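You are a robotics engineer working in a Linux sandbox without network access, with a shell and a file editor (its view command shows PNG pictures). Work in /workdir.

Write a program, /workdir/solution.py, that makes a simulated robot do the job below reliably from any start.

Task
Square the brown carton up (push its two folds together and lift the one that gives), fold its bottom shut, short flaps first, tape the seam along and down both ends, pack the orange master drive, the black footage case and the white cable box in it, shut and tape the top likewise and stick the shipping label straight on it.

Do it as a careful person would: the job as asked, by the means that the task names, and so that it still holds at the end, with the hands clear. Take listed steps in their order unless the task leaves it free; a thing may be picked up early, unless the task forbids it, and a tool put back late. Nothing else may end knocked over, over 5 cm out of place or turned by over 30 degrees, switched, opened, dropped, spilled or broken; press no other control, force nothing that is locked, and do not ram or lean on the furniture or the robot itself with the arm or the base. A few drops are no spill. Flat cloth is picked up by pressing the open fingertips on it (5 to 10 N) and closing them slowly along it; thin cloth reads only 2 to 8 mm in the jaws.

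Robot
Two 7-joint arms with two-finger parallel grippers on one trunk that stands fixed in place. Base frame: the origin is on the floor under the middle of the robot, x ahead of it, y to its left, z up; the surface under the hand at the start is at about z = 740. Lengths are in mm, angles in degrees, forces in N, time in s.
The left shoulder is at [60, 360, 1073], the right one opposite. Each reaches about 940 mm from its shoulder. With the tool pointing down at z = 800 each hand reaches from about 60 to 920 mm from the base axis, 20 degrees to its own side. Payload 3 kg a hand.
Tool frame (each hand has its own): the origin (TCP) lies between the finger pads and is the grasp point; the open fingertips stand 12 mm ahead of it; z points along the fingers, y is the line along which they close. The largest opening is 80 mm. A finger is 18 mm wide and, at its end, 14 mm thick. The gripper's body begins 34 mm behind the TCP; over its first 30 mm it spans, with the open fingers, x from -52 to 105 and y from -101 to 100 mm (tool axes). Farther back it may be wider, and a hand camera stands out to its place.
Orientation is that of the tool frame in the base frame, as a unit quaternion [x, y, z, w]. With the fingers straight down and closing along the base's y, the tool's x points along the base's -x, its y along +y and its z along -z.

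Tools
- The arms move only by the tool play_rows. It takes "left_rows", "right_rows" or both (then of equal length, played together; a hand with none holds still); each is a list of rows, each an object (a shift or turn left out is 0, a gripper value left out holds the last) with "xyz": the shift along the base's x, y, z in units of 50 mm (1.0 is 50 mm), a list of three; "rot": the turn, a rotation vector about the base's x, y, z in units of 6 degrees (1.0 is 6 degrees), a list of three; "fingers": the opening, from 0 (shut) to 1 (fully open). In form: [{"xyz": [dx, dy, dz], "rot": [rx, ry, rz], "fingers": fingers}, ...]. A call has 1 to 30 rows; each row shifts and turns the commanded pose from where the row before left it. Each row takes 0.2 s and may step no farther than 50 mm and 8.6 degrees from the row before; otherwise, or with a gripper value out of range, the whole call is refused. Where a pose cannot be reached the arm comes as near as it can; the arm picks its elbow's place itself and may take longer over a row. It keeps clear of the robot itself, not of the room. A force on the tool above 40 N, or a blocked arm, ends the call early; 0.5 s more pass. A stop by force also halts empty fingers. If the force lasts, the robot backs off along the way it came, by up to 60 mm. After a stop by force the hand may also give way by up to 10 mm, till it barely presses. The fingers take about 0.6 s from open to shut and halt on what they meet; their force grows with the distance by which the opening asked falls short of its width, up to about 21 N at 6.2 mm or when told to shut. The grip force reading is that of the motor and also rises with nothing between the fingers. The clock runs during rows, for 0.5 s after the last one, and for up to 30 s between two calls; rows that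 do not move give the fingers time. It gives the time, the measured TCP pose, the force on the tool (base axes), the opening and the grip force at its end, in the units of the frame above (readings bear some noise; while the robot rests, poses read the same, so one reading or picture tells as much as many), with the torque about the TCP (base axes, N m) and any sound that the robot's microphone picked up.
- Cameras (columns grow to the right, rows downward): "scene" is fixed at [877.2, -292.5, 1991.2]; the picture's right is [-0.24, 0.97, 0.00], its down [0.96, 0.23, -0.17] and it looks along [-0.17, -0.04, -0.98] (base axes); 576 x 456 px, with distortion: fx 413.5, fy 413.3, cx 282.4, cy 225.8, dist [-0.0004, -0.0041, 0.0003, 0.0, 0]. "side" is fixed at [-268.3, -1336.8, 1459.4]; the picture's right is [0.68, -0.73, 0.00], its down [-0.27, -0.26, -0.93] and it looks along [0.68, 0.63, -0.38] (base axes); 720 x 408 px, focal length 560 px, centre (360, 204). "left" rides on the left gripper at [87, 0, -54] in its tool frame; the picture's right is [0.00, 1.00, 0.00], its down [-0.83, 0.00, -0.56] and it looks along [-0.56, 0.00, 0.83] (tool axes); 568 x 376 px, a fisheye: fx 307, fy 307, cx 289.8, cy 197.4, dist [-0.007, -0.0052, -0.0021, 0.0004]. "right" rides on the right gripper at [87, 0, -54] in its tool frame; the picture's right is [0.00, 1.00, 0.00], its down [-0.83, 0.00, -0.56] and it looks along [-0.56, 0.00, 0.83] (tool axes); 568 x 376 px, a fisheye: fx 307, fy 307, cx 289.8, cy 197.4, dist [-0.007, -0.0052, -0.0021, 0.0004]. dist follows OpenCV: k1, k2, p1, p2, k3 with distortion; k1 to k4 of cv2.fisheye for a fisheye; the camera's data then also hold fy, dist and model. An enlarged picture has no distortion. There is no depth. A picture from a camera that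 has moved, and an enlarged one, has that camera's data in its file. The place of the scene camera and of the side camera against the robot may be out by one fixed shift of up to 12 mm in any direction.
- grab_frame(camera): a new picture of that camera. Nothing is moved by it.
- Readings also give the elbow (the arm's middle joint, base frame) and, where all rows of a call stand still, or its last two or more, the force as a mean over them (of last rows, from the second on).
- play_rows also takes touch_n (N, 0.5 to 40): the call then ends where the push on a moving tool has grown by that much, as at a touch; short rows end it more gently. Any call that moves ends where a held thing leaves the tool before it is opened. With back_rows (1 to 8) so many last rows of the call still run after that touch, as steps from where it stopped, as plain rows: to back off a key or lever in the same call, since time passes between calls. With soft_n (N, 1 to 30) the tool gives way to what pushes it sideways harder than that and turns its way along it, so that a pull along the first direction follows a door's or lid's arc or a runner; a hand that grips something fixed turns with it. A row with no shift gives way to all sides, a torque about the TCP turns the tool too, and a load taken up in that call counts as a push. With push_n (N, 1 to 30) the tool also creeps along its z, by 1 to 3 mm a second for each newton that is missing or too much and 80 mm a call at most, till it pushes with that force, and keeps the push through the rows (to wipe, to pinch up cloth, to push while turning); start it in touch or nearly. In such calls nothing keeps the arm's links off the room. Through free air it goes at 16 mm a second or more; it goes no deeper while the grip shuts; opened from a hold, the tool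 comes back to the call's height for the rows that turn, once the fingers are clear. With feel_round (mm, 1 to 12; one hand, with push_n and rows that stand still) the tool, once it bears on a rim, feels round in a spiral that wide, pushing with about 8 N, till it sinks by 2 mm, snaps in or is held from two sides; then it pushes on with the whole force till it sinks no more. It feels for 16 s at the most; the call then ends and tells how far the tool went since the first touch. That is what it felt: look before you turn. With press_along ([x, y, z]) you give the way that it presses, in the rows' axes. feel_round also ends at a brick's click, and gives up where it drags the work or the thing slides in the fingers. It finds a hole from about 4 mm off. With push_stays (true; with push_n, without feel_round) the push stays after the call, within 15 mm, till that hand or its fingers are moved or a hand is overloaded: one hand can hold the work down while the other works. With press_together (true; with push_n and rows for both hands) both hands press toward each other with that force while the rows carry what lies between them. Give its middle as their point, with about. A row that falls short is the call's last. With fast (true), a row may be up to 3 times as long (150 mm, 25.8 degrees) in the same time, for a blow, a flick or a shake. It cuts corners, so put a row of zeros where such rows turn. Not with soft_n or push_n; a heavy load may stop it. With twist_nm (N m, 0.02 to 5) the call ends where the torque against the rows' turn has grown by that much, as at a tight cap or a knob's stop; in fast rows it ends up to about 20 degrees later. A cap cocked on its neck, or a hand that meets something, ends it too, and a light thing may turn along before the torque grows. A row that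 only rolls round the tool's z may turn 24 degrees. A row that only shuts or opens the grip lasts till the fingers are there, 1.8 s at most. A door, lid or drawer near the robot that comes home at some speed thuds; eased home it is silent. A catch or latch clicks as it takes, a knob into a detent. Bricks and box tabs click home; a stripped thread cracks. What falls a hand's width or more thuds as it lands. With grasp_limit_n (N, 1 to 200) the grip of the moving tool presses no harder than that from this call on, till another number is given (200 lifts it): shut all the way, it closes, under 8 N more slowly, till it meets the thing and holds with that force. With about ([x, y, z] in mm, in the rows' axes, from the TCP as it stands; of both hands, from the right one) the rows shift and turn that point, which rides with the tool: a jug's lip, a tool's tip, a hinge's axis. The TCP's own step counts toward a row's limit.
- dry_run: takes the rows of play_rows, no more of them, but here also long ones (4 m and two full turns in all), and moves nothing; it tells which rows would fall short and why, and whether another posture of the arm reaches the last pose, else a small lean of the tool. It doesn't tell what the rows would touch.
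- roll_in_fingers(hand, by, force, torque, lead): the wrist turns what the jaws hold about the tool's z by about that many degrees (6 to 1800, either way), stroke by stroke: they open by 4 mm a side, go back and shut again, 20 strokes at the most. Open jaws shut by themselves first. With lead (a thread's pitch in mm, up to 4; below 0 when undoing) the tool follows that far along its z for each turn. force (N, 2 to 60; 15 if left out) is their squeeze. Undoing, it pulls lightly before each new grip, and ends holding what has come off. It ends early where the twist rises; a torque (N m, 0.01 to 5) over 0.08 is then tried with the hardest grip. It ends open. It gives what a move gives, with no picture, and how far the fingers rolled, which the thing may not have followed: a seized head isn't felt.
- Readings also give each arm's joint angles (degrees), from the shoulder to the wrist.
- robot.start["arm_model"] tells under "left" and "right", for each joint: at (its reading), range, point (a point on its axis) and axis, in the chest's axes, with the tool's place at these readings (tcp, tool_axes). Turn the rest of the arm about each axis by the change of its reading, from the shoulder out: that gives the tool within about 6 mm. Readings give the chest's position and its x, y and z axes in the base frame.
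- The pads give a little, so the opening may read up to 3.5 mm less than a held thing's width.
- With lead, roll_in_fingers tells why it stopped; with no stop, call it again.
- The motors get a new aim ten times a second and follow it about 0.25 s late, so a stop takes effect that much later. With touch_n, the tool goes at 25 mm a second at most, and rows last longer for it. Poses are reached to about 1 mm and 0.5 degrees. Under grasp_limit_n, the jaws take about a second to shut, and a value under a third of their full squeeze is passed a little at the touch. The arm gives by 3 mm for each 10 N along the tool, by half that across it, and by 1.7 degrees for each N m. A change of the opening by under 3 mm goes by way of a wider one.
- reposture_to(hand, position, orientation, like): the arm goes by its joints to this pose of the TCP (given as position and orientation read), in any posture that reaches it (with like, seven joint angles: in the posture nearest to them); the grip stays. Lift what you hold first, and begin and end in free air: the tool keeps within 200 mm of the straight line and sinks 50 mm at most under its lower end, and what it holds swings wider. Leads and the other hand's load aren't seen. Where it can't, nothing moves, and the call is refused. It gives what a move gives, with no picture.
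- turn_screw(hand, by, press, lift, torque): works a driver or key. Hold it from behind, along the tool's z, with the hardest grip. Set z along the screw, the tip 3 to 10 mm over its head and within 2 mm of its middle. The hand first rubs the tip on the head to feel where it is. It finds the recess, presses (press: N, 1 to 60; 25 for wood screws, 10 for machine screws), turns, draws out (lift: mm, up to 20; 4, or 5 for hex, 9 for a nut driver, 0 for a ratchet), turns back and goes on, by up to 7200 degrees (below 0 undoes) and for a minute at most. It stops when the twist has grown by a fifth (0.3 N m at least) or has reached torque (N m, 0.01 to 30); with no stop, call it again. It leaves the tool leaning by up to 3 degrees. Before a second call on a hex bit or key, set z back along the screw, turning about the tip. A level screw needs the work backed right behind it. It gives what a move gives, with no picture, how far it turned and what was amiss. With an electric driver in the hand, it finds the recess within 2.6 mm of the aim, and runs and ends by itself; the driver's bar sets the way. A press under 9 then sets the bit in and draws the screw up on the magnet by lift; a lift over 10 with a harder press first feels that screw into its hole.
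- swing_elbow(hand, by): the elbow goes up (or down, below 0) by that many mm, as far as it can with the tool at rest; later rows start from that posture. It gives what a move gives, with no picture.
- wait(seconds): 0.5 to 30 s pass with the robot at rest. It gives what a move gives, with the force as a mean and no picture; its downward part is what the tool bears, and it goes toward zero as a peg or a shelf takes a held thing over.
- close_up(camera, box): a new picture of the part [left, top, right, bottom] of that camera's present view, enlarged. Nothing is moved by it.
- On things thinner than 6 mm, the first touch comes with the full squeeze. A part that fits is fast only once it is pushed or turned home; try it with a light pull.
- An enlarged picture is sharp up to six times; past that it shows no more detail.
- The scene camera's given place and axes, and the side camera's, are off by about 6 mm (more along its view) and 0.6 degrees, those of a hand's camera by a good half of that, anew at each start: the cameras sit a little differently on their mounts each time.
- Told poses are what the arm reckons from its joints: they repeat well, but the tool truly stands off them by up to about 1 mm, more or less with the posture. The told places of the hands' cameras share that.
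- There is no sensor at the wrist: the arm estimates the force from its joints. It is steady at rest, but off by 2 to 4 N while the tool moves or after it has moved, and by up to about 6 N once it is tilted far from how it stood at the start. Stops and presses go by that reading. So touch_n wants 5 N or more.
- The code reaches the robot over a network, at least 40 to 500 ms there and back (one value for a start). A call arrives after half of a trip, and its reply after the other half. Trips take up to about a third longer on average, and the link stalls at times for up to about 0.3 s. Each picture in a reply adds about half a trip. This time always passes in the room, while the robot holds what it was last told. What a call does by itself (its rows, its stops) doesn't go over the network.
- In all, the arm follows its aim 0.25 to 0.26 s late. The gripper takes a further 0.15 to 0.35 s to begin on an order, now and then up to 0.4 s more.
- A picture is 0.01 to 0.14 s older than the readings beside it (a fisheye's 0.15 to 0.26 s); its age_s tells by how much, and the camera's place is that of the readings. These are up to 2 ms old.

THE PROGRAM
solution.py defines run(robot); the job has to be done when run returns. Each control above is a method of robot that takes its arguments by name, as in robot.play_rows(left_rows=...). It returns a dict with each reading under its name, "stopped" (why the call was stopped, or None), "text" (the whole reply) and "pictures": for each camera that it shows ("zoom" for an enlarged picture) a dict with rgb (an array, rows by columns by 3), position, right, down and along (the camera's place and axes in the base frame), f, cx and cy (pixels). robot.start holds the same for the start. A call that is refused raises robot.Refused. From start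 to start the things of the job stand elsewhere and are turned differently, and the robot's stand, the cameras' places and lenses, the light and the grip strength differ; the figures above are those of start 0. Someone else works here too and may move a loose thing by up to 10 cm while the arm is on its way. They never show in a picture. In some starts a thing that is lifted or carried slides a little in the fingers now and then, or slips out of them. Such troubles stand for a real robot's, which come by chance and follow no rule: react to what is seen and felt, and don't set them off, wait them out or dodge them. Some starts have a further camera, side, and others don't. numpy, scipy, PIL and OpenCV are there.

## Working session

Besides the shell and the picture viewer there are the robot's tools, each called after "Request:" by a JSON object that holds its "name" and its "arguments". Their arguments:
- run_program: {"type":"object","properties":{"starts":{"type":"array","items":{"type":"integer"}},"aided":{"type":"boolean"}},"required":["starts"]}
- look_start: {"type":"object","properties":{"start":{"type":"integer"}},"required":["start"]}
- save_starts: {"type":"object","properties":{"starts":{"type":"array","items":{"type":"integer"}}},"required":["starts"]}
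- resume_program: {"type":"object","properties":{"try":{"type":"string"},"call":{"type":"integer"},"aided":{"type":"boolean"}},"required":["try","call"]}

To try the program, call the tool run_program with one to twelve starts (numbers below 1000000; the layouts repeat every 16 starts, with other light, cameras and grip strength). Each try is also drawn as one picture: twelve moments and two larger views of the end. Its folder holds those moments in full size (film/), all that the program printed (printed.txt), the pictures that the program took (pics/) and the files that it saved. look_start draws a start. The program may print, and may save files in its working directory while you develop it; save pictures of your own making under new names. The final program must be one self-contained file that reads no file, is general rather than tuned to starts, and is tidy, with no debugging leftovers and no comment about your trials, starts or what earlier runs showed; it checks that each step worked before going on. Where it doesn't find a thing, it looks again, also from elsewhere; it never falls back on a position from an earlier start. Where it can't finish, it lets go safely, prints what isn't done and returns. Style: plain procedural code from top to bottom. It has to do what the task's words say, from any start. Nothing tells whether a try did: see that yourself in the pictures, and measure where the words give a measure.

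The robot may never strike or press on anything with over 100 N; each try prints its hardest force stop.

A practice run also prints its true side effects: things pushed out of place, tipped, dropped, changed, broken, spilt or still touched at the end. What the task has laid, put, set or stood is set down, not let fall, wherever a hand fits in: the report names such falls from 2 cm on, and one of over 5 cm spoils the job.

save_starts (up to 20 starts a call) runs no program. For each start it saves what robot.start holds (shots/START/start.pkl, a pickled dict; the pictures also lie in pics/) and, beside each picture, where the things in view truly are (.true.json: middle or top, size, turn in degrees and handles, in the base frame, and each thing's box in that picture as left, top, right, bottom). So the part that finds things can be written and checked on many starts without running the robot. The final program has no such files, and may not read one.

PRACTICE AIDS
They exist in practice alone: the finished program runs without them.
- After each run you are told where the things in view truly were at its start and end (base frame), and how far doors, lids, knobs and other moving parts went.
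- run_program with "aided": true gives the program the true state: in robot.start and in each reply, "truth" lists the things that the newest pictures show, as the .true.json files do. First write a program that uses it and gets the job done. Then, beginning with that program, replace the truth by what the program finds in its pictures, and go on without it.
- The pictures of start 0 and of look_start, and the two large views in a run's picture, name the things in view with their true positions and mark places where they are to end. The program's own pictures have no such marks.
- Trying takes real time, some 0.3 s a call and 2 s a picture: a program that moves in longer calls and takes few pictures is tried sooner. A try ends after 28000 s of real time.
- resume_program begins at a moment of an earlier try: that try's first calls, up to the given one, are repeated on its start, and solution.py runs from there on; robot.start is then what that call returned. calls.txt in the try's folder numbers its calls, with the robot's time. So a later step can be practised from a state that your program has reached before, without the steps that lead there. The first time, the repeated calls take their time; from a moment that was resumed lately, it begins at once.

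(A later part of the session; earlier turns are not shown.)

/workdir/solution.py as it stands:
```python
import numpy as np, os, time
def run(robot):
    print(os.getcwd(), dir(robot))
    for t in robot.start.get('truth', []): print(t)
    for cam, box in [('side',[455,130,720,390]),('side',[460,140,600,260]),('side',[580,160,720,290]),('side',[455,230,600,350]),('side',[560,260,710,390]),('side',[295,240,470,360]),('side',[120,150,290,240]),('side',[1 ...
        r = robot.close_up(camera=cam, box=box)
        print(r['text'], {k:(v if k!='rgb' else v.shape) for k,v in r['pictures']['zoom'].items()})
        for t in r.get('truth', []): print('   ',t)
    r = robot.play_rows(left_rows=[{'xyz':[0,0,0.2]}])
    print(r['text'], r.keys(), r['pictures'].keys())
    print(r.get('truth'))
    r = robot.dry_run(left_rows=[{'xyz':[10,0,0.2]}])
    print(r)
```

```bash
cd /workdir; ls -R runs/002_start2; cat runs/002_start2/calls.txt; grep -v "^    {" runs/002_start2/printed.txt | cut -c1-900 | grep -v "^{'name" | tail -70; grep "tape gun" runs/002_start2/printed.txt | cut -c1-600 | head -3
python3 -c "
from PIL import Image
import glob
fs=sorted(glob.glob('runs/002_start2/pics/*.png'))
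for f in fs: print(f, Image.open(f).size)
"
```

```text
runs/002_start2:
calls.txt
film
film.png
pics
printed.txt
solution.py

runs/002_start2/film:
00_0s.png
01_0s.png
02_0s.png
03_0s.png
04_0s.png
05_0s.png
06_3s.png
07_3s.png
08_3s.png
09_3s.png
10_3s.png
11_3s.png

runs/002_start2/pics:
000_left.json
000_left.png
000_right.json
000_right.png
000_scene.json
000_scene.png
000_side.json
000_side.png
001_zoom.json
001_zoom.png
002_zoom.json
002_zoom.png
003_zoom.json
003_zoom.png
004_zoom.json
004_zoom.png
005_zoom.json
005_zoom.png
006_zoom.json
006_zoom.png
007_zoom.json
007_zoom.png
008_zoom.json
008_zoom.png
009_zoom.json
009_zoom.png
010_zoom.json
010_zoom.png
011_zoom.json
011_zoom.png
1 0.1 s close_up
2 0.3 s close_up
3 0.5 s close_up
4 0.7 s close_up
5 0.9 s close_up
6 1.1 s close_up
7 1.3 s close_up
8 1.4 s close_up
9 1.6 s close_up
10 1.8 s close_up
11 2.0 s close_up
12 2.9 s play_rows
13 3.0 s dry_run
/workdir/runs/002_start2 ['Refused', '__class__', '__delattr__', '__dict__', '__dir__', '__doc__', '__eq__', '__firstlineno__', '__format__', '__ge__', '__getattr__', '__getattribute__', '__getstate__', '__gt__', '__hash__', '__init__', '__init_subclass__', '__le__', '__lt__', '__module__', '__ne__', '__new__', '__reduce__', '__reduce_ex__', '__repr__', '__setattr__', '__sizeof__', '__static_attributes__', '__str__', '__subclasshook__', '__weakref__', '_answer', '_n', 'start']
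1.57 times; it has an f, cx and cy of its own {'position': array([   36.7, -1272.4,  1210.7]), 'right': array([ 0.7717, -0.6359,  0.    ]), 'down': array([-0.1976, -0.2398, -0.9505]), 'along': array([ 0.6045,  0.7335, -0.3108]), 'f': 879.5, 'cx': 155.1, 'cy': 116.1, 'age_s': 0.062, 'rgb': (408, 720, 3)}
3.40 times; it has an f, cx and cy of its own {'position': array([   36.7, -1272.4,  1210.7]), 'right': array([ 0.7717, -0.6359,  0.    ]), 'down': array([-0.1976, -0.2398, -0.9505]), 'along': array([ 0.6045,  0.7335, -0.3108]), 'f': 1905.7, 'cx': -218.0, 'cy': 217.6, 'age_s': 0.119, 'rgb': (408, 720, 3)}
3.14 times; it has an f, cx and cy of its own {'position': array([   36.7, -1272.4,  1210.7]), 'right': array([ 0.7717, -0.6359,  0.    ]), 'down': array([-0.1976, -0.2398, -0.9505]), 'along': array([ 0.6045,  0.7335, -0.3108]), 'f': 1759.1, 'cx': -409.8, 'cy': 138.1, 'age_s': 0.119, 'rgb': (408, 720, 3)}
3.40 times; it has an f, cx and cy of its own {'position': array([   36.7, -1272.4,  1210.7]), 'right': array([ 0.7717, -0.6359,  0.    ]), 'down': array([-0.1976, -0.2398, -0.9505]), 'along': array([ 0.6045,  0.7335, -0.3108]), 'f': 1905.7, 'cx': -209.5, 'cy': -88.4, 'age_s': 0.099, 'rgb': (408, 720, 3)}
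3.14 times; it has an f, cx and cy of its own {'position': array([   36.7, -1272.4,  1210.7]), 'right': array([ 0.7717, -0.6359,  0.    ]), 'down': array([-0.1976, -0.2398, -0.9505]), 'along': array([ 0.6045,  0.7335, -0.3108]), 'f': 1759.1, 'cx': -409.8, 'cy': -175.8, 'age_s': 0.089, 'rgb': (408, 720, 3)}
3.40 times; it has an f, cx and cy of its own {'position': array([   36.7, -1272.4,  1210.7]), 'right': array([ 0.7717, -0.6359,  0.    ]), 'down': array([-0.1976, -0.2398, -0.9505]), 'along': array([ 0.6045,  0.7335, -0.3108]), 'f': 1905.7, 'cx': 283.5, 'cy': -122.4, 'age_s': 0.069, 'rgb': (408, 720, 3)}
4.24 times; it has an f, cx and cy of its own {'position': array([   36.7, -1272.4,  1210.7]), 'right': array([ 0.7717, -0.6359,  0.    ]), 'down': array([-0.1976, -0.2398, -0.9505]), 'along': array([ 0.6045,  0.7335, -0.3108]), 'f': 2373.8, 'cx': 1016.5, 'cy': 242.1, 'age_s': 0.08, 'rgb': (408, 720, 3)}
3.00 times; it has an f, cx and cy of its own {'position': array([   36.7, -1272.4,  1210.7]), 'right': array([ 0.7717, -0.6359,  0.    ]), 'down': array([-0.1976, -0.2398, -0.9505]), 'along': array([ 0.6045,  0.7335, -0.3108]), 'f': 1681.5, 'cx': 630.0, 'cy': 51.0, 'age_s': 0.06, 'rgb': (408, 720, 3)}
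3.49 times; it has an f, cx and cy of its own {'position': array([ 728. , -397.5, 2007.1]), 'right': array([-0.1267,  0.9919,  0.    ]), 'down': array([ 0.9893,  0.1263, -0.0733]), 'along': array([-0.0727, -0.0093, -0.9973]), 'f': 1518.9, 'cx': 505.9, 'cy': 299.7, 'age_s': 0.075, 'rgb': (454, 576, 3)}
5.67 times; it has an f, cx and cy of its own {'position': array([ 728. , -397.5, 2007.1]), 'right': array([-0.1267,  0.9919,  0.    ]), 'down': array([ 0.9893,  0.1263, -0.0733]), 'along': array([-0.0727, -0.0093, -0.9973]), 'f': 2467.8, 'cx': -606.3, 'cy': 33.2, 'age_s': 0.066, 'rgb': (454, 576, 3)}
2.91 times; it has an f, cx and cy of its own {'position': array([   36.7, -1272.4,  1210.7]), 'right': array([ 0.7717, -0.6359,  0.    ]), 'down': array([-0.1976, -0.2398, -0.9505]), 'along': array([ 0.6045,  0.7335, -0.3108]), 'f': 1633.4, 'cx': 855.4, 'cy': 594.5, 'age_s': 0.07, 'rgb': (408, 720, 3)}
time: 2.9
left_position: [548.9, 142.8, 1073.8]
left_orientation: [0.0, 1.0, 0.0, 0.0]
left_wrist_force: [0.8, 1.4, -0.7]
left_wrist_torque: [-0.08, 0.09, -0.15]
left_opening: 80.0
left_grasp_force: 0.0
left_joint angles: [17.6, -2.3, 6.3, 120.8, 0.3, 61.4, 23.8]
left_elbow: [122.9, 330.1, 1392.1]
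right_position: [512.3, -291.4, 1041.6]
right_orientation: [-0.001, 1.0, 0.0, 0.0]
right_wrist_force: [0.4, 0.2, -0.2]
right_wrist_torque: [-0.02, 0.09, -0.03]
right_opening: 80.0
right_grasp_force: 0.1
right_joint angles: [3.9, -13.5, 4.6, 138.2, 1.3, 55.3, 7.6]
right_elbow: [65.8, -352.9, 1398.9]
left joints allow a turn about the tool's z of: [230.0, -90.0]
chest position: [0.3, -0.0, 1073.1]
chest axes: [[1.0, 0.0, 0.0], [0.0, 1.0, 0.0], [0.0, 0.0, 1.0]] dict_keys(['stopped', 'text', 'time', 'left_position', 'left_orientation', 'left_wrist_force', 'left_wrist_torque', 'left_opening', 'left_grasp_force', 'left_joint angles', 'left_elbow', 'right_position', 'right_orientation', 'right_wrist_force', 'right_wrist_torque', 'right_opening', 'right_grasp_force', 'right_joint angles', 'right_elbow', "left joints allow a turn about the tool's z of", 'chest position', 'chest axes', 'truth', 'pictures']) dict_keys([])
[{'name': 'brown carton', 'centre': [580.0, -185.0, 746.0], 'size': [240.0, 101.0, 4.0], 'yaw': -90.0, 'tilt': 0, 'foot_top_z': [744.0, 747.0]}, {'name': 'orange master drive', 'centre': [479.0, 10.0, 755.0], 'size': [56.0, 105.0, 22.0], 'yaw': -115.0, 'tilt': 0, 'foot_top_z': [744.0, 766.0]}, {'name': 'brown carton inside', 'top': [535.0, -185.0, 832.0], 'size': [228.0, 158.0], 'yaw': -90.0}, {'name': 'black footage case', 'centre': [448.0, 135.0, 756.0], 'size': [50.0, 85.0, 24.0], 'yaw': 100.0, 'tilt': 0, 'foot_top_z': [744.0, 768.0]}, {'name': 'white cable box', 'centre': [568.0, 217.0, 759.0], 'size': [52.0, 110.0, 32.0], 'yaw': 79.0, 'tilt': 6, 'foot_top_z': [740.0, 779.0]}, {'name': 'shipping label', 'centre': [685.0, 40.0, 819.0], 'size': [76.0, 114.0, 0.0], 'yaw': -90.0, 'tilt': 0, 'foot_top_z': [818.0, 820.0]}, {'name': 'brown carton back bottom flap', 'centre':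 [486.0, -355.0,
{'stopped': None, 'text': 'left hand would fall short: row 1 (row 1: the arm is stretched; short by 245.0 mm and 0.0 degrees; no clear posture reaches the last pose from here)', 'left hand would fall short': 'row 1 (row 1: the arm is stretched; short by 245.0 mm and 0.0 degrees; no clear posture reaches the last pose from here)', 'truth': [{'name': 'brown carton', 'centre': [580.0, -185.0, 746.0], 'size': [240.0, 101.0, 4.0], 'yaw': -90.0, 'tilt': 0, 'foot_top_z': [744.0, 747.0]}, {'name': 'orange master drive', 'centre': [479.0, 10.0, 755.0], 'size': [56.0, 105.0, 22.0], 'yaw': -115.0, 'tilt': 0, 'foot_top_z': [744.0, 766.0]}, {'name': 'brown carton inside', 'top': [535.0, -185.0, 832.0], 'size': [228.0, 158.0], 'yaw': -90.0}, {'name': 'black footage case', 'centre': [448.0, 135.0, 756.0], 'size': [50.0, 85.0, 24.0], 'yaw': 100.0, 'tilt': 0, 'foot_top_z': [744.0, 768.0]}, {'name': 'whit
runs/002_start2/pics/000_left.png (568, 376)
runs/002_start2/pics/000_right.png (568, 376)
runs/002_start2/pics/000_scene.png (576, 456)
runs/002_start2/pics/000_side.png (720, 408)
runs/002_start2/pics/001_zoom.png (720, 408)
runs/002_start2/pics/002_zoom.png (720, 408)
runs/002_start2/pics/003_zoom.png (720, 408)
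runs/002_start2/pics/004_zoom.png (720, 408)
runs/002_start2/pics/005_zoom.png (720, 408)
runs/002_start2/pics/006_zoom.png (720, 408)
runs/002_start2/pics/007_zoom.png (720, 408)
runs/002_start2/pics/008_zoom.png (720, 408)
runs/002_start2/pics/009_zoom.png (576, 454)
runs/002_start2/pics/010_zoom.png (576, 454)
runs/002_start2/pics/011_zoom.png (720, 408)
```

```bash
cd /workdir && mkdir -p tools && cat > tools/mont.py <<'EOF'
#!/usr/bin/env python3
"""mont.py out cols files... : montage"""
import sys
from PIL import Image, ImageDraw
out, cols = sys.argv[1], int(sys.argv[2]); fs = sys.argv[3:]
sc = 1.0
if fs[0].startswith('x'): sc=float(fs[0][1:]); fs=fs[1:]
ims=[Image.open(f).convert('RGB') for f in fs]
ims=[i.resize((int(i.width*sc),int(i.height*sc)),Image.LANCZOS) if sc!=1 else i for i in ims]
w=max(i.width for i in ims); h=max(i.height for i in ims)
W=Image.new('RGB',(cols*w,((len(ims)+cols-1)//cols)*h))
for k,(i,f) in enumerate(zip(ims,fs)):
    ImageDraw.Draw(i).text((3,3),f.split('/')[-1][:-4],fill=(255,255,0))
    W.paste(i,((k%cols)*w,(k//cols)*h))
W.save(out)
EOF
chmod +x tools/mont.py; tools/mont.py pics/m.png 2 runs/002_start2/pics/00[2-5]_zoom.png;  tools/mont.py pics/m2.png 2 runs/002_start2/pics/00[6-9]_zoom.png runs/002_start2/pics/01?_zoom.png
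```

```text
(no output)
```

View /workdir/pics/m.png

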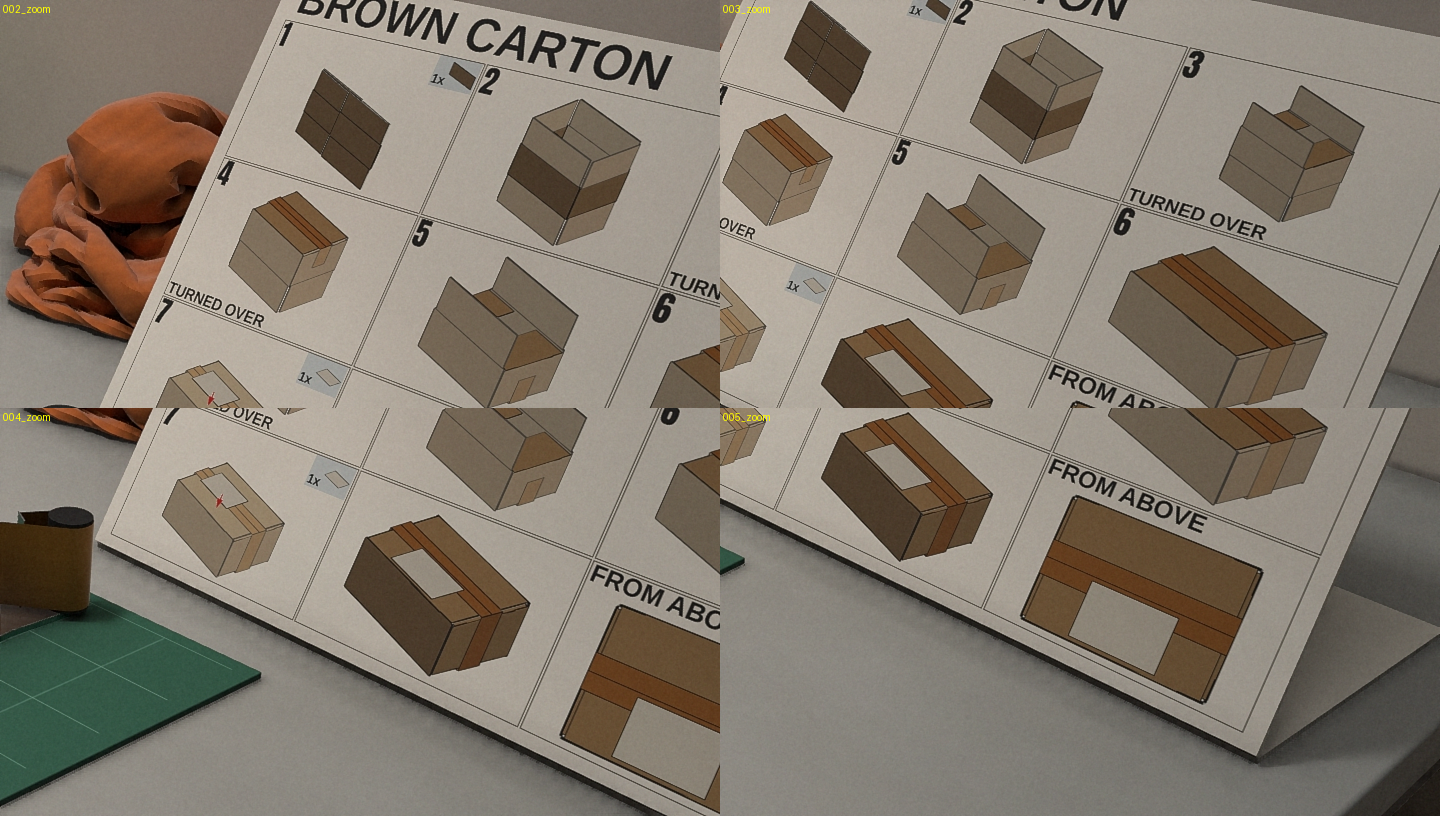

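View /workdir/pics/m2.png

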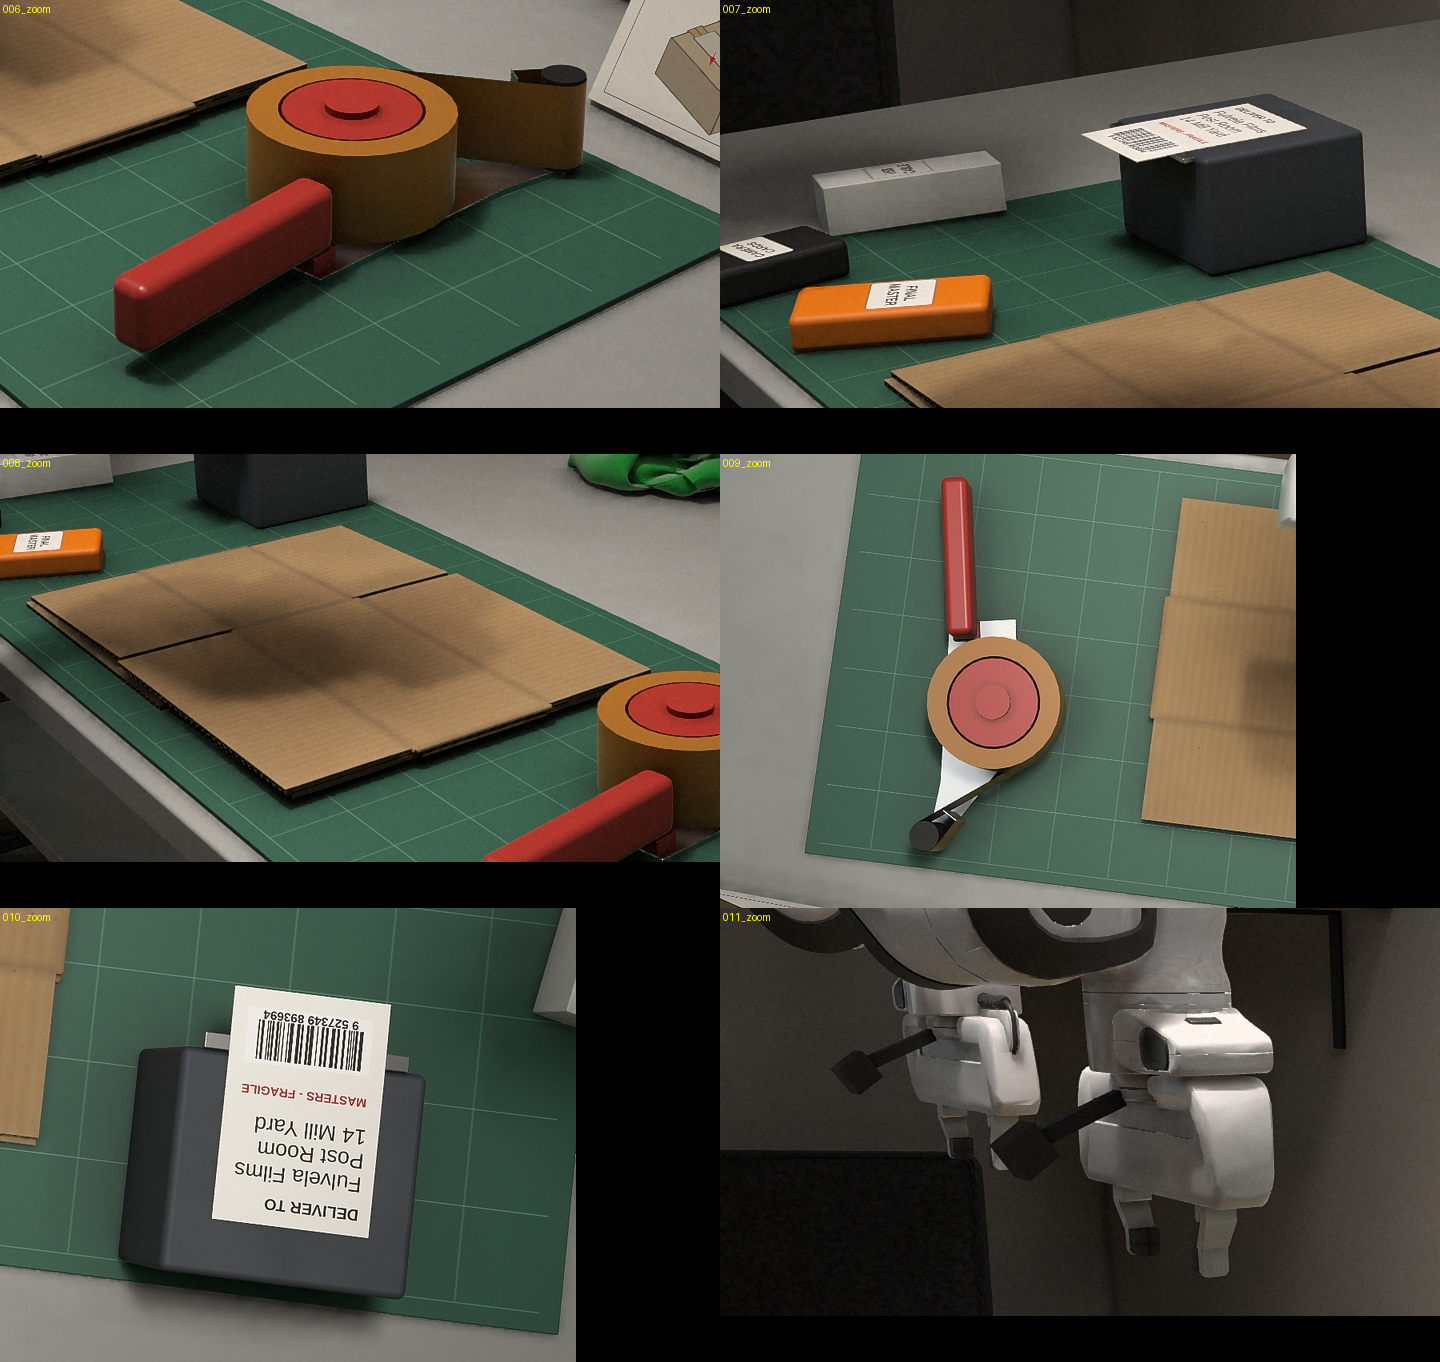

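```bash
cd /workdir && mkdir -p dev
cat > dev/lib0.py <<'EOF'
import numpy as np, json, time
from scipy.spatial.transform import Rotation as Rot
np.set_printoptions(precision=1, suppress=True, linewidth=200)
HANDS = ('left', 'right')
S = {}
def V(*a): return np.array(a, float)
def unit(v): v = np.asarray(v, float); return v / np.linalg.norm(v)
def rot(axis, deg): return Rot.from_rotvec(unit(axis) * np.radians(deg)).as_matrix()
X, Y, Z = np.eye(3)
DOWN = np.diag([-1., 1., -1.])
def frame(z, x):
    z = unit(z); x = np.asarray(x, float); x = unit(x - z * (x @ z))
    return np.column_stack([x, np.cross(z, x), z])
def init(robot):
    S['robot'] = robot
    r = robot.start
    if 'left_position' not in r: r = robot.wait(seconds=0.5)
    S['r'] = r; S['cmd'] = {h: meas(h) for h in HANDS}
    S['truth'] = {}
    note(r)
def note(r):
    if 'left_position' in r: S['r'] = r
    if r.get('truth'):
        S['seen'] = [t['name'] for t in r['truth']]
        for t in r['truth']: S['truth'][t['name']] = t
    return r
def meas(h): return np.array(S['r'][h + '_position']), Rot.from_quat(S['r'][h + '_orientation']).as_matrix()
def force(h): return np.array(S['r'][h + '_wrist_force'])
def cmd(h): return S['cmd'][h]
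def sync(h): S['cmd'][h] = meas(h)
def path(ways, step=25., turn=6., grip=None, **kw):
    """ways: list of dict hand -> (p, R)"""
    hands = sorted({h for w in ways for h in w})
    rows = {h: [] for h in hands}; poses = {h: [] for h in hands}
    cur = {h: cmd(h) for h in hands}
    for w in ways:
        d = {}
        for h in hands:
            p, R = w.get(h, cur[h])
            p = cur[h][0] if p is None else np.asarray(p, float); R = cur[h][1] if R is None else R
            d[h] = (p - cur[h][0], Rot.from_matrix(R @ cur[h][1].T).as_rotvec(degrees=True))
        n = max(1, int(np.ceil(max(max(np.linalg.norm(a) / step, np.linalg.norm(b) / turn) for a, b in d.values()) - 1e-6)))
        for h in hands:
            a, b = d[h]
            for i in range(n):
                row = {'xyz': (a / n / 50).tolist(), 'rot': (b / n / 6).tolist()}
                if grip and h in grip: row['fingers'] = grip[h] / 80.
                rows[h].append(row)
                cur[h] = (cur[h][0] + a / n, Rot.from_rotvec(b / n, degrees=True).as_matrix() @ cur[h][1])
                poses[h].append(cur[h])
    N = len(rows[hands[0]])
    for i in range(0, N, 30):
        r = note(S['robot'].play_rows(**{h + '_rows': rows[h][i:i + 30] for h in hands}, **kw))
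        extra = {k: v for k, v in r.items() if not k.startswith(('left_', 'right_', 'chest', 'left joints', 'right joints')) and k not in ('text', 'time', 'truth', 'pictures', 'stopped')}
        if extra: print('   extra', extra)
        if r['stopped']:
            print('   STOP', r['stopped'])
            for h in hands: sync(h)
            return r
        for h in hands: S['cmd'][h] = poses[h][min(N, i + 30) - 1]
    return r
def go(h, p=None, R=None, grip=None, **kw):
    return path([{h: (p, R)}], grip=None if grip is None else {h: grip}, **kw)
def by(h, d, **kw): return go(h, cmd(h)[0] + np.asarray(d, float), None, **kw)
def fingers(h, mm, n=1, **kw): return path([{h: (None, None)}] * n, grip={h: mm}, **kw)
def repost(h, p, R, like=None):
    kw = {} if like is None else {'like': list(map(float, like))}
    r = note(S['robot'].reposture_to(hand=h, position=list(map(float, p)), orientation=Rot.from_matrix(R).as_quat().tolist(), **kw))
    S['cmd'][h] = (np.asarray(p, float), R)
    if r['stopped']: print('   STOP', r['stopped']); sync(h)
    return r
def wait(s=0.5): return note(S['robot'].wait(seconds=s))
def show(tag, hands=HANDS):
    r = S['r']; out = f"[{S['robot']._n}] {tag} t={r['time']}"
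    for h in hands:
        p, R = meas(h); e = Rot.from_matrix(R @ cmd(h)[1].T).magnitude() * 57.3
        out += f" |{h[0]} p{p} d{p - cmd(h)[0]} e{e:.1f} F{force(h)} o{r[h + '_opening']}"
    print(out)
def carton():
    T = S['truth']; seen = S.get('seen', [])
    c = T.get('brown carton')
    if not c: return
    s = f"     carton {c['centre']} yaw {c['yaw']} tilt {c['tilt']} "
    for n in sorted(T):
        if 'now' in T[n] and n in seen: s += ''.join(w[0] for w in n.split()[2:]) + f"={T[n]['now']:.0f} "
    print(s)
def project(c, P):
    d = np.atleast_2d(P) - c['position']
    x, y, z = d @ c['right'], d @ c['down'], d @ c['along']
    if c.get('model') == 'fisheye':
        r = np.hypot(x, y) + 1e-9; t = np.arctan2(r, z); k = c['dist']
        s = t * (1 + k[0] * t**2 + k[1] * t**4 + k[2] * t**6 + k[3] * t**8) / r
    else: s = 1 / z
    return np.column_stack([c['cx'] + c['f'] * x * s, c['cy'] + c.get('fy', c['f']) * y * s])
def camera(name):
    if name in HANDS:
        p, R = meas(name)
        return dict(position=p + R @ V(87, 0, -54), right=R @ Y, down=R @ V(-.827, 0, -.562), along=R @ V(-.562, 0, .827), f=307., cx=289.8, cy=197.4, model='fisheye', dist=[-0.007, -0.0052, -0.0021, 0.0004], size=(568, 376))
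    if name not in S.setdefault('cams', {}):
        c = S['robot'].start.get('pictures', {}).get(name) or S['robot'].grab_frame(camera=name)['pictures'][name]
        c = dict(c); c['size'] = c['rgb'].shape[1::-1]; S['cams'][name] = c
    return S['cams'][name]
def zoom(name, P, rad):
    c = camera(name); u, v = project(c, P)[0]; W, H = c['size']
    hh = min(H / 2, c['f'] * rad / np.linalg.norm(np.asarray(P) - c['position'])); hw = hh * W / H
    u = np.clip(u, hw, W - hw); v = np.clip(v, hh, H - hh)
    return note(S['robot'].close_up(camera=name, box=[int(u - hw), int(v - hh), int(u + hw), int(v + hh)]))['pictures']['zoom']
def grab(name): return note(S['robot'].grab_frame(camera=name))['pictures'][name]
EOF
cat > dev/mk.sh <<'EOF'
#!/bin/bash
# mk.sh files... : concatenates into solution.py
cd /workdir/dev; cat "$@" > ../solution.py; python3 -m py_compile ../solution.py
EOF
chmod +x dev/mk.sh
cat > dev/e1.py <<'EOF'
def run(robot):
    init(robot); t0=time.time()
    x=580.; yl=-65.; yr=-475.
    RL = rot(X,-35)@rot(Z,-90)@DOWN   # camera toward +y, leaning away from the carton
    RR = rot(X,35)@rot(Z,90)@DOWN
    print(RL, RR)
    tip=lambda p,R: (np.asarray(p,float)-R@V(0,0,12),R)
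    path([{'left':tip((x,yl+25,860),RL),'right':tip((x,yr-25,860),RR)}],grip={'left':0,'right':0}); show('above')
    path([{'left':tip((x,yl+16,765),RL),'right':tip((x,yr-16,765),RR)}],step=15); show('low')
    for h in HANDS:
        by(h,(0,0,-25),touch_n=5,step=2); show('touch',[h])
        by(h,(0,0,2.5)); show('up',[h])
    zoom('side',(580,-270,800),200); zoom('scene',(580,-270,800),280); carton()
    by('left',(0,-7,0),step=2); show('l'); carton()
    by('right',(0,20,0),step=1.5,touch_n=6); show('r'); carton()
    zoom('side',(580,-470,760),60); carton()
    p0=cmd('right')[0]
    for a in (6,10,15,20,30):
        go('right',p0+V(0,170*(1-np.cos(np.radians(a))),170*(np.sin(np.radians(a))-0.035)),step=3); show(f'a{a}'); carton()
    zoom('side',(580,-270,800),200); carton()
    print(time.time()-t0)
EOF
dev/mk.sh lib0.py e1.py
```

```text
(no output)
```

Request:
{"name": "run_program", "arguments": {"starts": [2], "aided": true}}

```text
start 2: the program ran to its end; ended at 24 s after 17 calls; force stops 1, the hardest at 40 N; side effects: none; picture: runs/003_start2/film.png
truly, at the start (base frame, mm): brown carton middle [580.0, -185.0, 746.0], turned -90.0 degrees; orange master drive middle [479.0, 10.0, 755.0], turned -115.0 degrees; brown carton inside top [535.0, -185.0, 832.0], turned -90.0 degrees; black footage case middle [448.0, 135.0, 756.0], turned 100.0 degrees; white cable box middle [568.0, 217.0, 759.0], turned 79.0 degrees; shipping label middle [685.0, 40.0, 819.0], turned -90.0 degrees; brown carton back bottom flap middle [486.0, -355.0, 756.0], turned to 0.0 degrees (shut 90.0, open 0.0); brown carton back wall middle [580.0, -355.0, 756.0], turned to 178.0 degrees (shut 90.0, open 0.0); brown carton right bottom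 flap middle [490.0, -390.0, 749.0], turned to -0.0 degrees (shut 90.0, open 0.0); green packing mat middle [595.0, -270.0, 742.0], turned -90.0 degrees; brown carton front bottom flap middle [486.0, -185.0, 746.0], turned to 0.0 degrees (shut 90.0, open 0.0); brown carton right wall middle [580.0, -390.0, 749.0], turned to 2.0 degrees (shut 90.0, open 0.0); brown carton left bottom flap middle [490.0, -150.0, 753.0], turned to 0.0 degrees (shut 90.0, open 0.0); brown carton left wall middle [580.0, -150.0, 753.0], turned to 2.0 degrees (shut 90.0, open 0.0); brown carton back top flap middle [674.0, -355.0, 756.0], turned to 0.0 degrees (shut 90.0, open 0.0); label feeder middle [711.0, 40.0, 781.0], turned -90.0 degrees
truly, at the end (base frame, mm): brown carton middle [580.0, -185.0, 746.0], turned -90.0 degrees; orange master drive middle [479.0, 10.0, 755.0], turned -115.0 degrees; brown carton inside top [536.0, -185.0, 832.0], turned -90.0 degrees; black footage case middle [448.0, 135.0, 756.0], turned 100.0 degrees; white cable box middle [568.0, 217.0, 759.0], turned 79.0 degrees; shipping label middle [685.0, 40.0, 819.0], turned -90.0 degrees; brown carton left wall middle [580.0, -150.0, 753.0], turned to 2.0 degrees (shut 90.0, open 0.0); brown carton left top flap middle [670.0, -150.0, 753.0], turned to 0.0 degrees (shut 90.0, open 0.0); brown carton left bottom flap middle [490.0, -150.0, 753.0], turned to 0.0 degrees (shut 90.0, open 0.0); brown carton right wall middle [580.0, -390.0, 749.0], turned to 2.0 degrees (shut 90.0, open 0.0); label feeder middle [711.0, 40.0, 781.0], turned -90.0 degrees; brown carton back wall middle [580.0, -355.0, 756.0], turned to 178.0 degrees (shut 90.0, open 0.0); brown carton front top flap middle [674.0, -185.0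, 746.0], turned to 0.0 degrees (shut 90.0, open 0.0); brown carton front bottom flap middle [486.0, -185.0, 746.0], turned to 0.0 degrees (shut 90.0, open 0.0); brown carton right top flap middle [670.0, -390.0, 749.0], turned to -0.0 degrees (shut 90.0, open 0.0); brown carton right bottom flap middle [490.0, -390.0, 749.0], turned to -0.0 degrees (shut 90.0, open 0.0)
truly, parts that move: brown carton back bottom flap turns from 90 (shut) to 0 (open) degrees: 0 at the start, 0 to 0 on the way, 0 at the end; brown carton back wall turns from 90 (shut) to 0 (open) degrees: 178 at the start, 178 to 178 on the way, 178 at the end; brown carton right bottom flap turns from 90 (shut) to 0 (open) degrees: -0 at the start, -0 to -0 on the way, -0 at the end; brown carton front bottom flap turns from 90 (shut) to 0 (open) degrees: 0 at the start, 0 to 0 on the way, 0 at the end; brown carton right wall turns from 90 (shut) to 0 (open) degrees: 2 at the start, 2 to 2 on the way, 2 at the end; brown carton left bottom flap turns from 90 (shut) to 0 (open) degrees: 0 at the start, 0 to 0 on the way, 0 at the end; brown carton left wall turns from 90 (shut) to 0 (open) degrees: 2 at the start, 2 to 2 on the way, 2 at the end; brown carton back top flap turns from 90 (shut) to 0 (open) degrees: 0 at the start, 0 to 0 on the way, 0 at the end
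-0.6] o0.0
     carton [580.0, -185.0, 746.0] yaw -90.0 tilt 0 bw=178 ftf=0 lbf=0 ltf=0 lw=2 rbf=-0 rtf=-0 rw=2 
   extra {'stops so far': '1, the hardest at 40 N'}
[10] l t=11.8 |l p[582.3 -48.6 801.2] d[-0.1  0.   0. ] e0.6 F[1.6 1.5 0.5] o0.0 |r p[ 583.5 -503.7  805.7] d[-0.1  0.   0. ] e0.3 F[-1.5  3.1 -0.7] o0.0
     carton [580.0, -185.0, 746.0] yaw -90.0 tilt 0 bw=178 ftf=0 lbf=0 ltf=0 lw=2 rbf=-0 rtf=-0 rw=2 
   extra {'stops so far': '1, the hardest at 40 N'}
[11] r t=15.2 |l p[582.4 -48.5 801.3] d[0.  0.1 0.1] e0.6 F[1.3 1.9 0.5] o0.0 |r p[ 583.6 -483.6  805.3] d[ 0.   0.1 -0.4] e0.3 F[-2.4  1.4  1.2] o0.0
     carton [580.0, -185.0, 746.0] yaw -90.0 tilt 0 btf=0 bw=178 lbf=0 ltf=0 lw=2 rbf=-0 rtf=-0 rw=2 
     carton [580.0, -185.0, 746.0] yaw -90.0 tilt 0 btf=0 bw=178 lbf=0 ltf=0 lw=2 rbf=-0 rtf=-0 rw=2 
   extra {'stops so far': '1, the hardest at 40 N'}
[13] a6 t=16.8 |l p[582.4 -48.4 801.3] d[0.  0.2 0.1] e0.6 F[1.  1.8 0.3] o0.0 |r p[ 583.2 -483.1  817.3] d[-0.4 -0.3 -0.2] e0.3 F[-2.8  3.6 -0.1] o0.0
     carton [580.0, -185.0, 746.0] yaw -90.0 tilt 0 btf=0 bw=178 lbf=0 ltf=0 lw=2 rbf=-0 rtf=-0 rw=2 
   extra {'stops so far': '1, the hardest at 40 N'}
[14] a10 t=18.3 |l p[582.4 -48.4 801.3] d[0.  0.2 0.1] e0.6 F[ 1.4  1.5 -0.1] o0.0 |r p[ 583.2 -482.   828.7] d[-0.4 -0.9 -0.6] e0.3 F[-4.1  2.9 -1.1] o0.0
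     carton [580.0, -185.0, 746.0] yaw -90.0 tilt 0 btf=0 bw=178 lbf=0 ltf=0 lw=2 rbf=-0 rtf=-0 rw=2 
   extra {'stops so far': '1, the hardest at 40 N'}
[15] a15 t=19.9 |l p[582.3 -48.4 801.4] d[-0.1  0.2  0.2] e0.6 F[1.1 1.7 0.3] o0.0 |r p[ 583.  -478.4  844.3] d[-0.6 -0.5  0.6] e0.3 F[-3.1  1.2 -0.6] o0.0
     carton [580.0, -185.0, 746.0] yaw -90.0 tilt 0 bw=178 ftf=0 lbf=0 ltf=0 lw=2 rbf=-0 rtf=-0 rw=2 
   extra {'stops so far': '1, the hardest at 40 N'}
[16] a20 t=21.5 |l p[582.4 -48.4 801.3] d[0.  0.2 0.1] e0.6 F[1.9 1.6 0.3] o0.0 |r p[ 583.3 -473.9  857.7] d[-0.3 -0.5 -0.2] e0.3 F[-2.1  1.6 -0.4] o0.0
     carton [580.0, -185.0, 746.0] yaw -90.0 tilt 0 bw=178 ftf=0 lbf=0 ltf=0 lw=2 rbf=-0 rtf=-0 rw=2 
   extra {'stops so far': '1, the hardest at 40 N'}
[17] a30 t=24.2 |l p[582.4 -48.5 801.3] d[0.  0.1 0.1] e0.6 F[1.3 1.3 0.5] o0.0 |r p[ 583.3 -461.   884.6] d[-0.3 -0.1 -0.1] e0.2 F[-1.5  2.2 -0.9] o0.0
     carton [580.0, -185.0, 746.0] yaw -90.0 tilt 0 bw=178 fbf=0 ftf=0 lbf=0 ltf=0 lw=2 rbf=-0 rtf=-0 rw=2 
     carton [580.0, -185.0, 746.0] yaw -90.0 tilt 0 bw=178 fbf=0 ftf=0 lbf=0 ltf=0 lw=2 rbf=-0 rtf=-0 rw=2 
20.22407341003418
```

```bash
cd /workdir && head -16 runs/003_start2/printed.txt; tools/mont.py pics/m.png 2 $(ls runs/003_start2/pics/*_zoom.png | head -2)
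```

```text
[[-0.   1.   0. ]
 [ 0.8  0.  -0.6]
 [-0.6 -0.  -0.8]] [[-0.  -1.   0. ]
 [-0.8  0.   0.6]
 [-0.6  0.  -0.8]]
[2] above t=4.0 |l p[580.9 -33.3 870.2] d[ 0.9 -0.2  0.4] e0.3 F[0.5 1.1 0.2] o0.0 |r p[ 578.8 -507.5  870.3] d[-1.2 -0.6  0.5] e0.3 F[-2.8  3.6 -0.6] o0.0
   extra {'stops so far': '1, the hardest at 40 N', 'stopped in row 7 (left hand)': 'the force on the tool passed its limit at 40 N (the readings are from after the stop); the commanded pose is now the measured one'}
   STOP stopped in row 7 (left hand): the force on the tool passed its limit at 40 N (the readings are from after the stop); the commanded pose is now the measured one
[3] low t=6.0 |l p[581.9 -40.8 798.6] d[0. 0. 0.] e0.0 F[0.3 1.4 0.9] o13.9 |r p[ 582.7 -503.9  803. ] d[0. 0. 0.] e0.0 F[-1.   4.2 -0.7] o0.0
   extra {'stops so far': '1, the hardest at 40 N', 'stopped in row 2 (left hand)': "the force on the tool changed by as much as was asked; the commanded pose now lies on the row's line, as far along as the tool got"}
   STOP stopped in row 2 (left hand): the force on the tool changed by as much as was asked; the commanded pose now lies on the row's line, as far along as the tool got
[4] touch t=7.0 |l p[582.4 -41.6 798.7] d[0. 0. 0.] e0.0 F[0.  2.4 0.7] o0.0
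   extra {'stops so far': '1, the hardest at 40 N'}
[5] up t=7.8 |l p[582.5 -41.2 801.5] d[0.1 0.4 0.3] e0.6 F[0.2 2.4 1. ] o0.0
   extra {'stops so far': '1, the hardest at 40 N', 'stopped in row 3 (right hand)': "the force on the tool changed by as much as was asked; the commanded pose now lies on the row's line, as far along as the tool got"}
   STOP stopped in row 3 (right hand): the force on the tool changed by as much as was asked; the commanded pose now lies on the row's line, as far along as the tool got
```

View /workdir/pics/m.png

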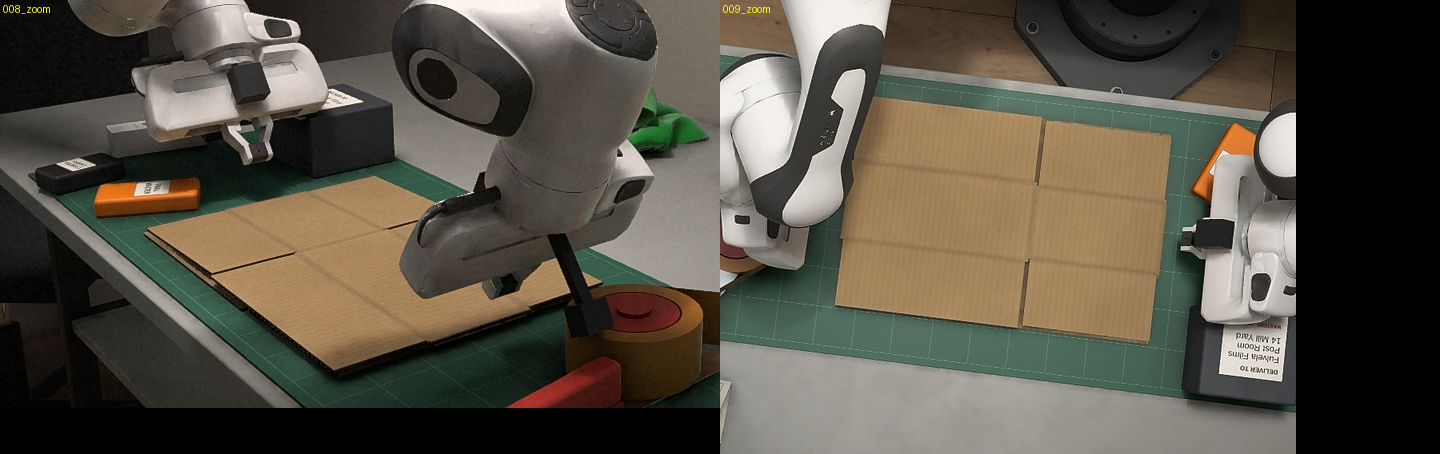

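View /workdir/runs/003_start2/film.png

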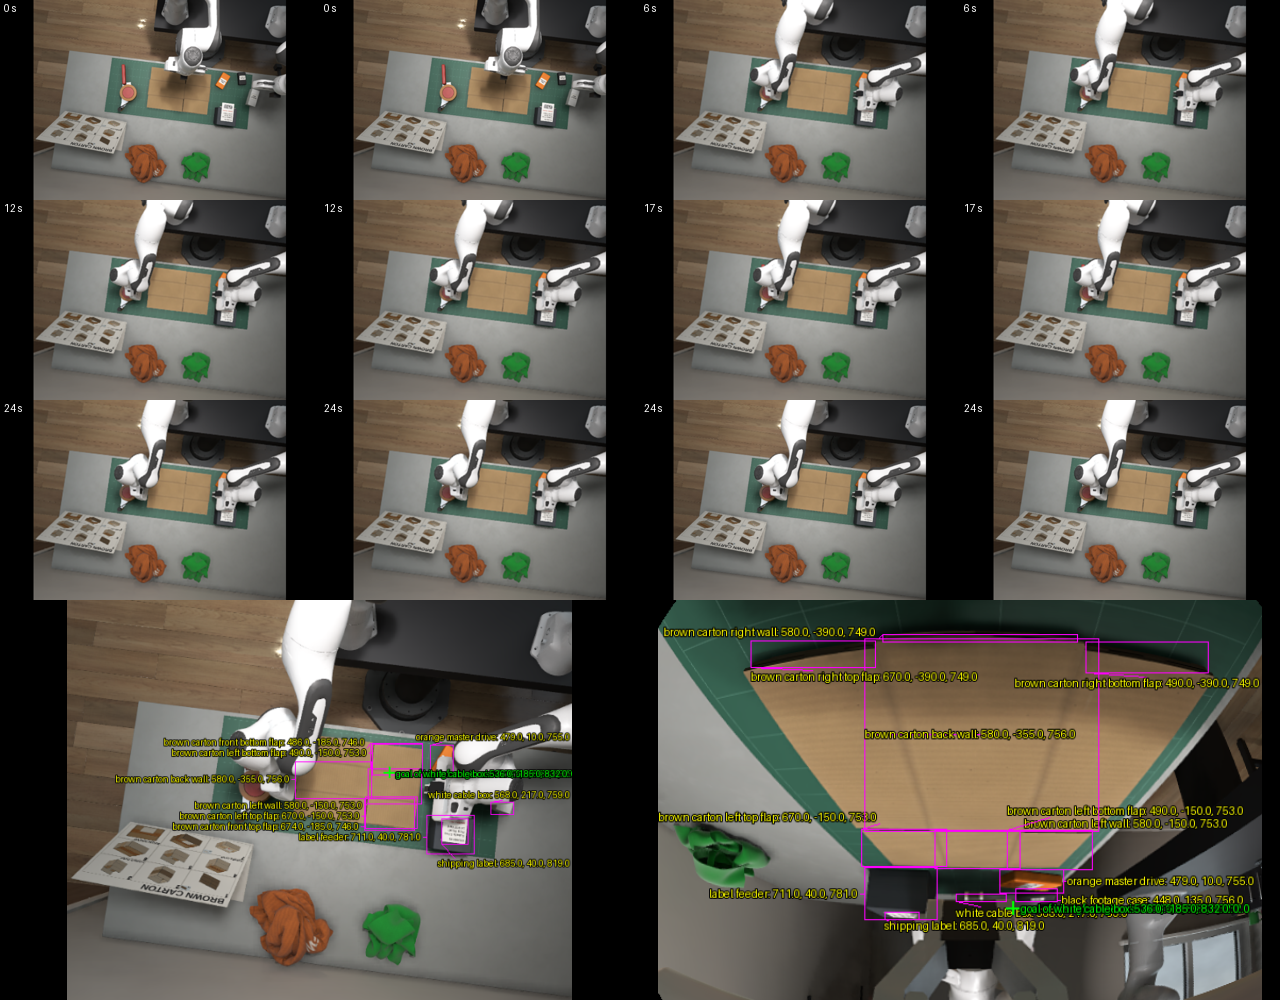

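```bash
cd /workdir && python3 - <<'EOF'
import re
s=open('dev/lib0.py').read()
s=s.replace("""'left joints', 'right joints')) and""","""'left joints', 'right joints', 'stop')) and""")
s=s.replace("print('   STOP', r['stopped'])\n            for","print('   STOP', r['stopped'][:110])\n            for")
s+='''
def eye(at, target, up):
    """tool pose that puts the hand camera at `at`, looking at target, picture's down toward `up`"""
    a = unit(np.asarray(target, float) - at); d = np.asarray(up, float); d = unit(d - a * (d @ a))
    C = np.column_stack([np.cross(d, a), d, a]); T = np.column_stack([Y, unit(V(-.827, 0, -.562)), unit(V(-.562, 0, .827))])
    R = C @ T.T
    return np.asarray(at, float) - R @ V(87, 0, -54), R
def tip(p, R): return np.asarray(p, float) - R @ V(0, 0, 12), R
_print = print
def print(*a):
    with open('log.txt', 'a') as f: _print(*a, file=f)
'''
open('dev/lib0.py','w').write(s)
EOF
cat > dev/e1.py <<'EOF'
def run(robot):
    init(robot); t0=time.time()
    c=camera('side'); 
    P=V(480,-650,1000); d=unit((P-c['position'])*V(1,1,0))
    R=frame(-Z,np.cross(d,Z)*-1)
    go('right',P,R,step=40); show('prof'); zoom('side',P+V(0,0,60),110)
    R=frame(-Z,d); go('right',P,rot(Z,60)@frame(-Z,np.cross(d,Z)*-1));go('right',P,rot(Z,90)@frame(-Z,np.cross(d,Z)*-1)); show('prof'); zoom('side',P+V(0,0,30),70)
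    go('right',*eye(V(620,-620,1100),V(620,-620,750),X),step=40); show('gun'); zoom('right',(600,-620,780),150)
    go('right',*eye(V(735,-610,940),V(735,-610,750),X),step=40); show('gun'); zoom('right',(735,-610,780),45)
    go('right',*eye(V(735,-490,900),V(735,-610,770),-Y),step=40); show('gun'); zoom('right',(735,-610,775),50)
    go('right',*eye(V(810,-560,900),V(735,-610,770),-Y),step=40); show('gun'); zoom('right',(735,-610,775),50)
    print(time.time()-t0)
EOF
dev/mk.sh lib0.py e1.py; cat > tools/last.sh <<'EOF'
#!/bin/bash
# last.sh [cols] [scale]: log of newest run and montage of its own pictures
cd /workdir; d=$(ls -d runs/* | sort -V | tail -1); echo $d; cat $d/log.txt 2>/dev/null | cut -c1-260; tail -8 $d/printed.txt | cut -c1-300
fs=$(ls $d/pics/*.png | grep -v '/000_'); [ -n "$fs" ] && tools/mont.py pics/m.png ${1:-2} x${2:-1} $fs; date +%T
EOF
chmod +x tools/last.sh
```

```text
(no output)
```

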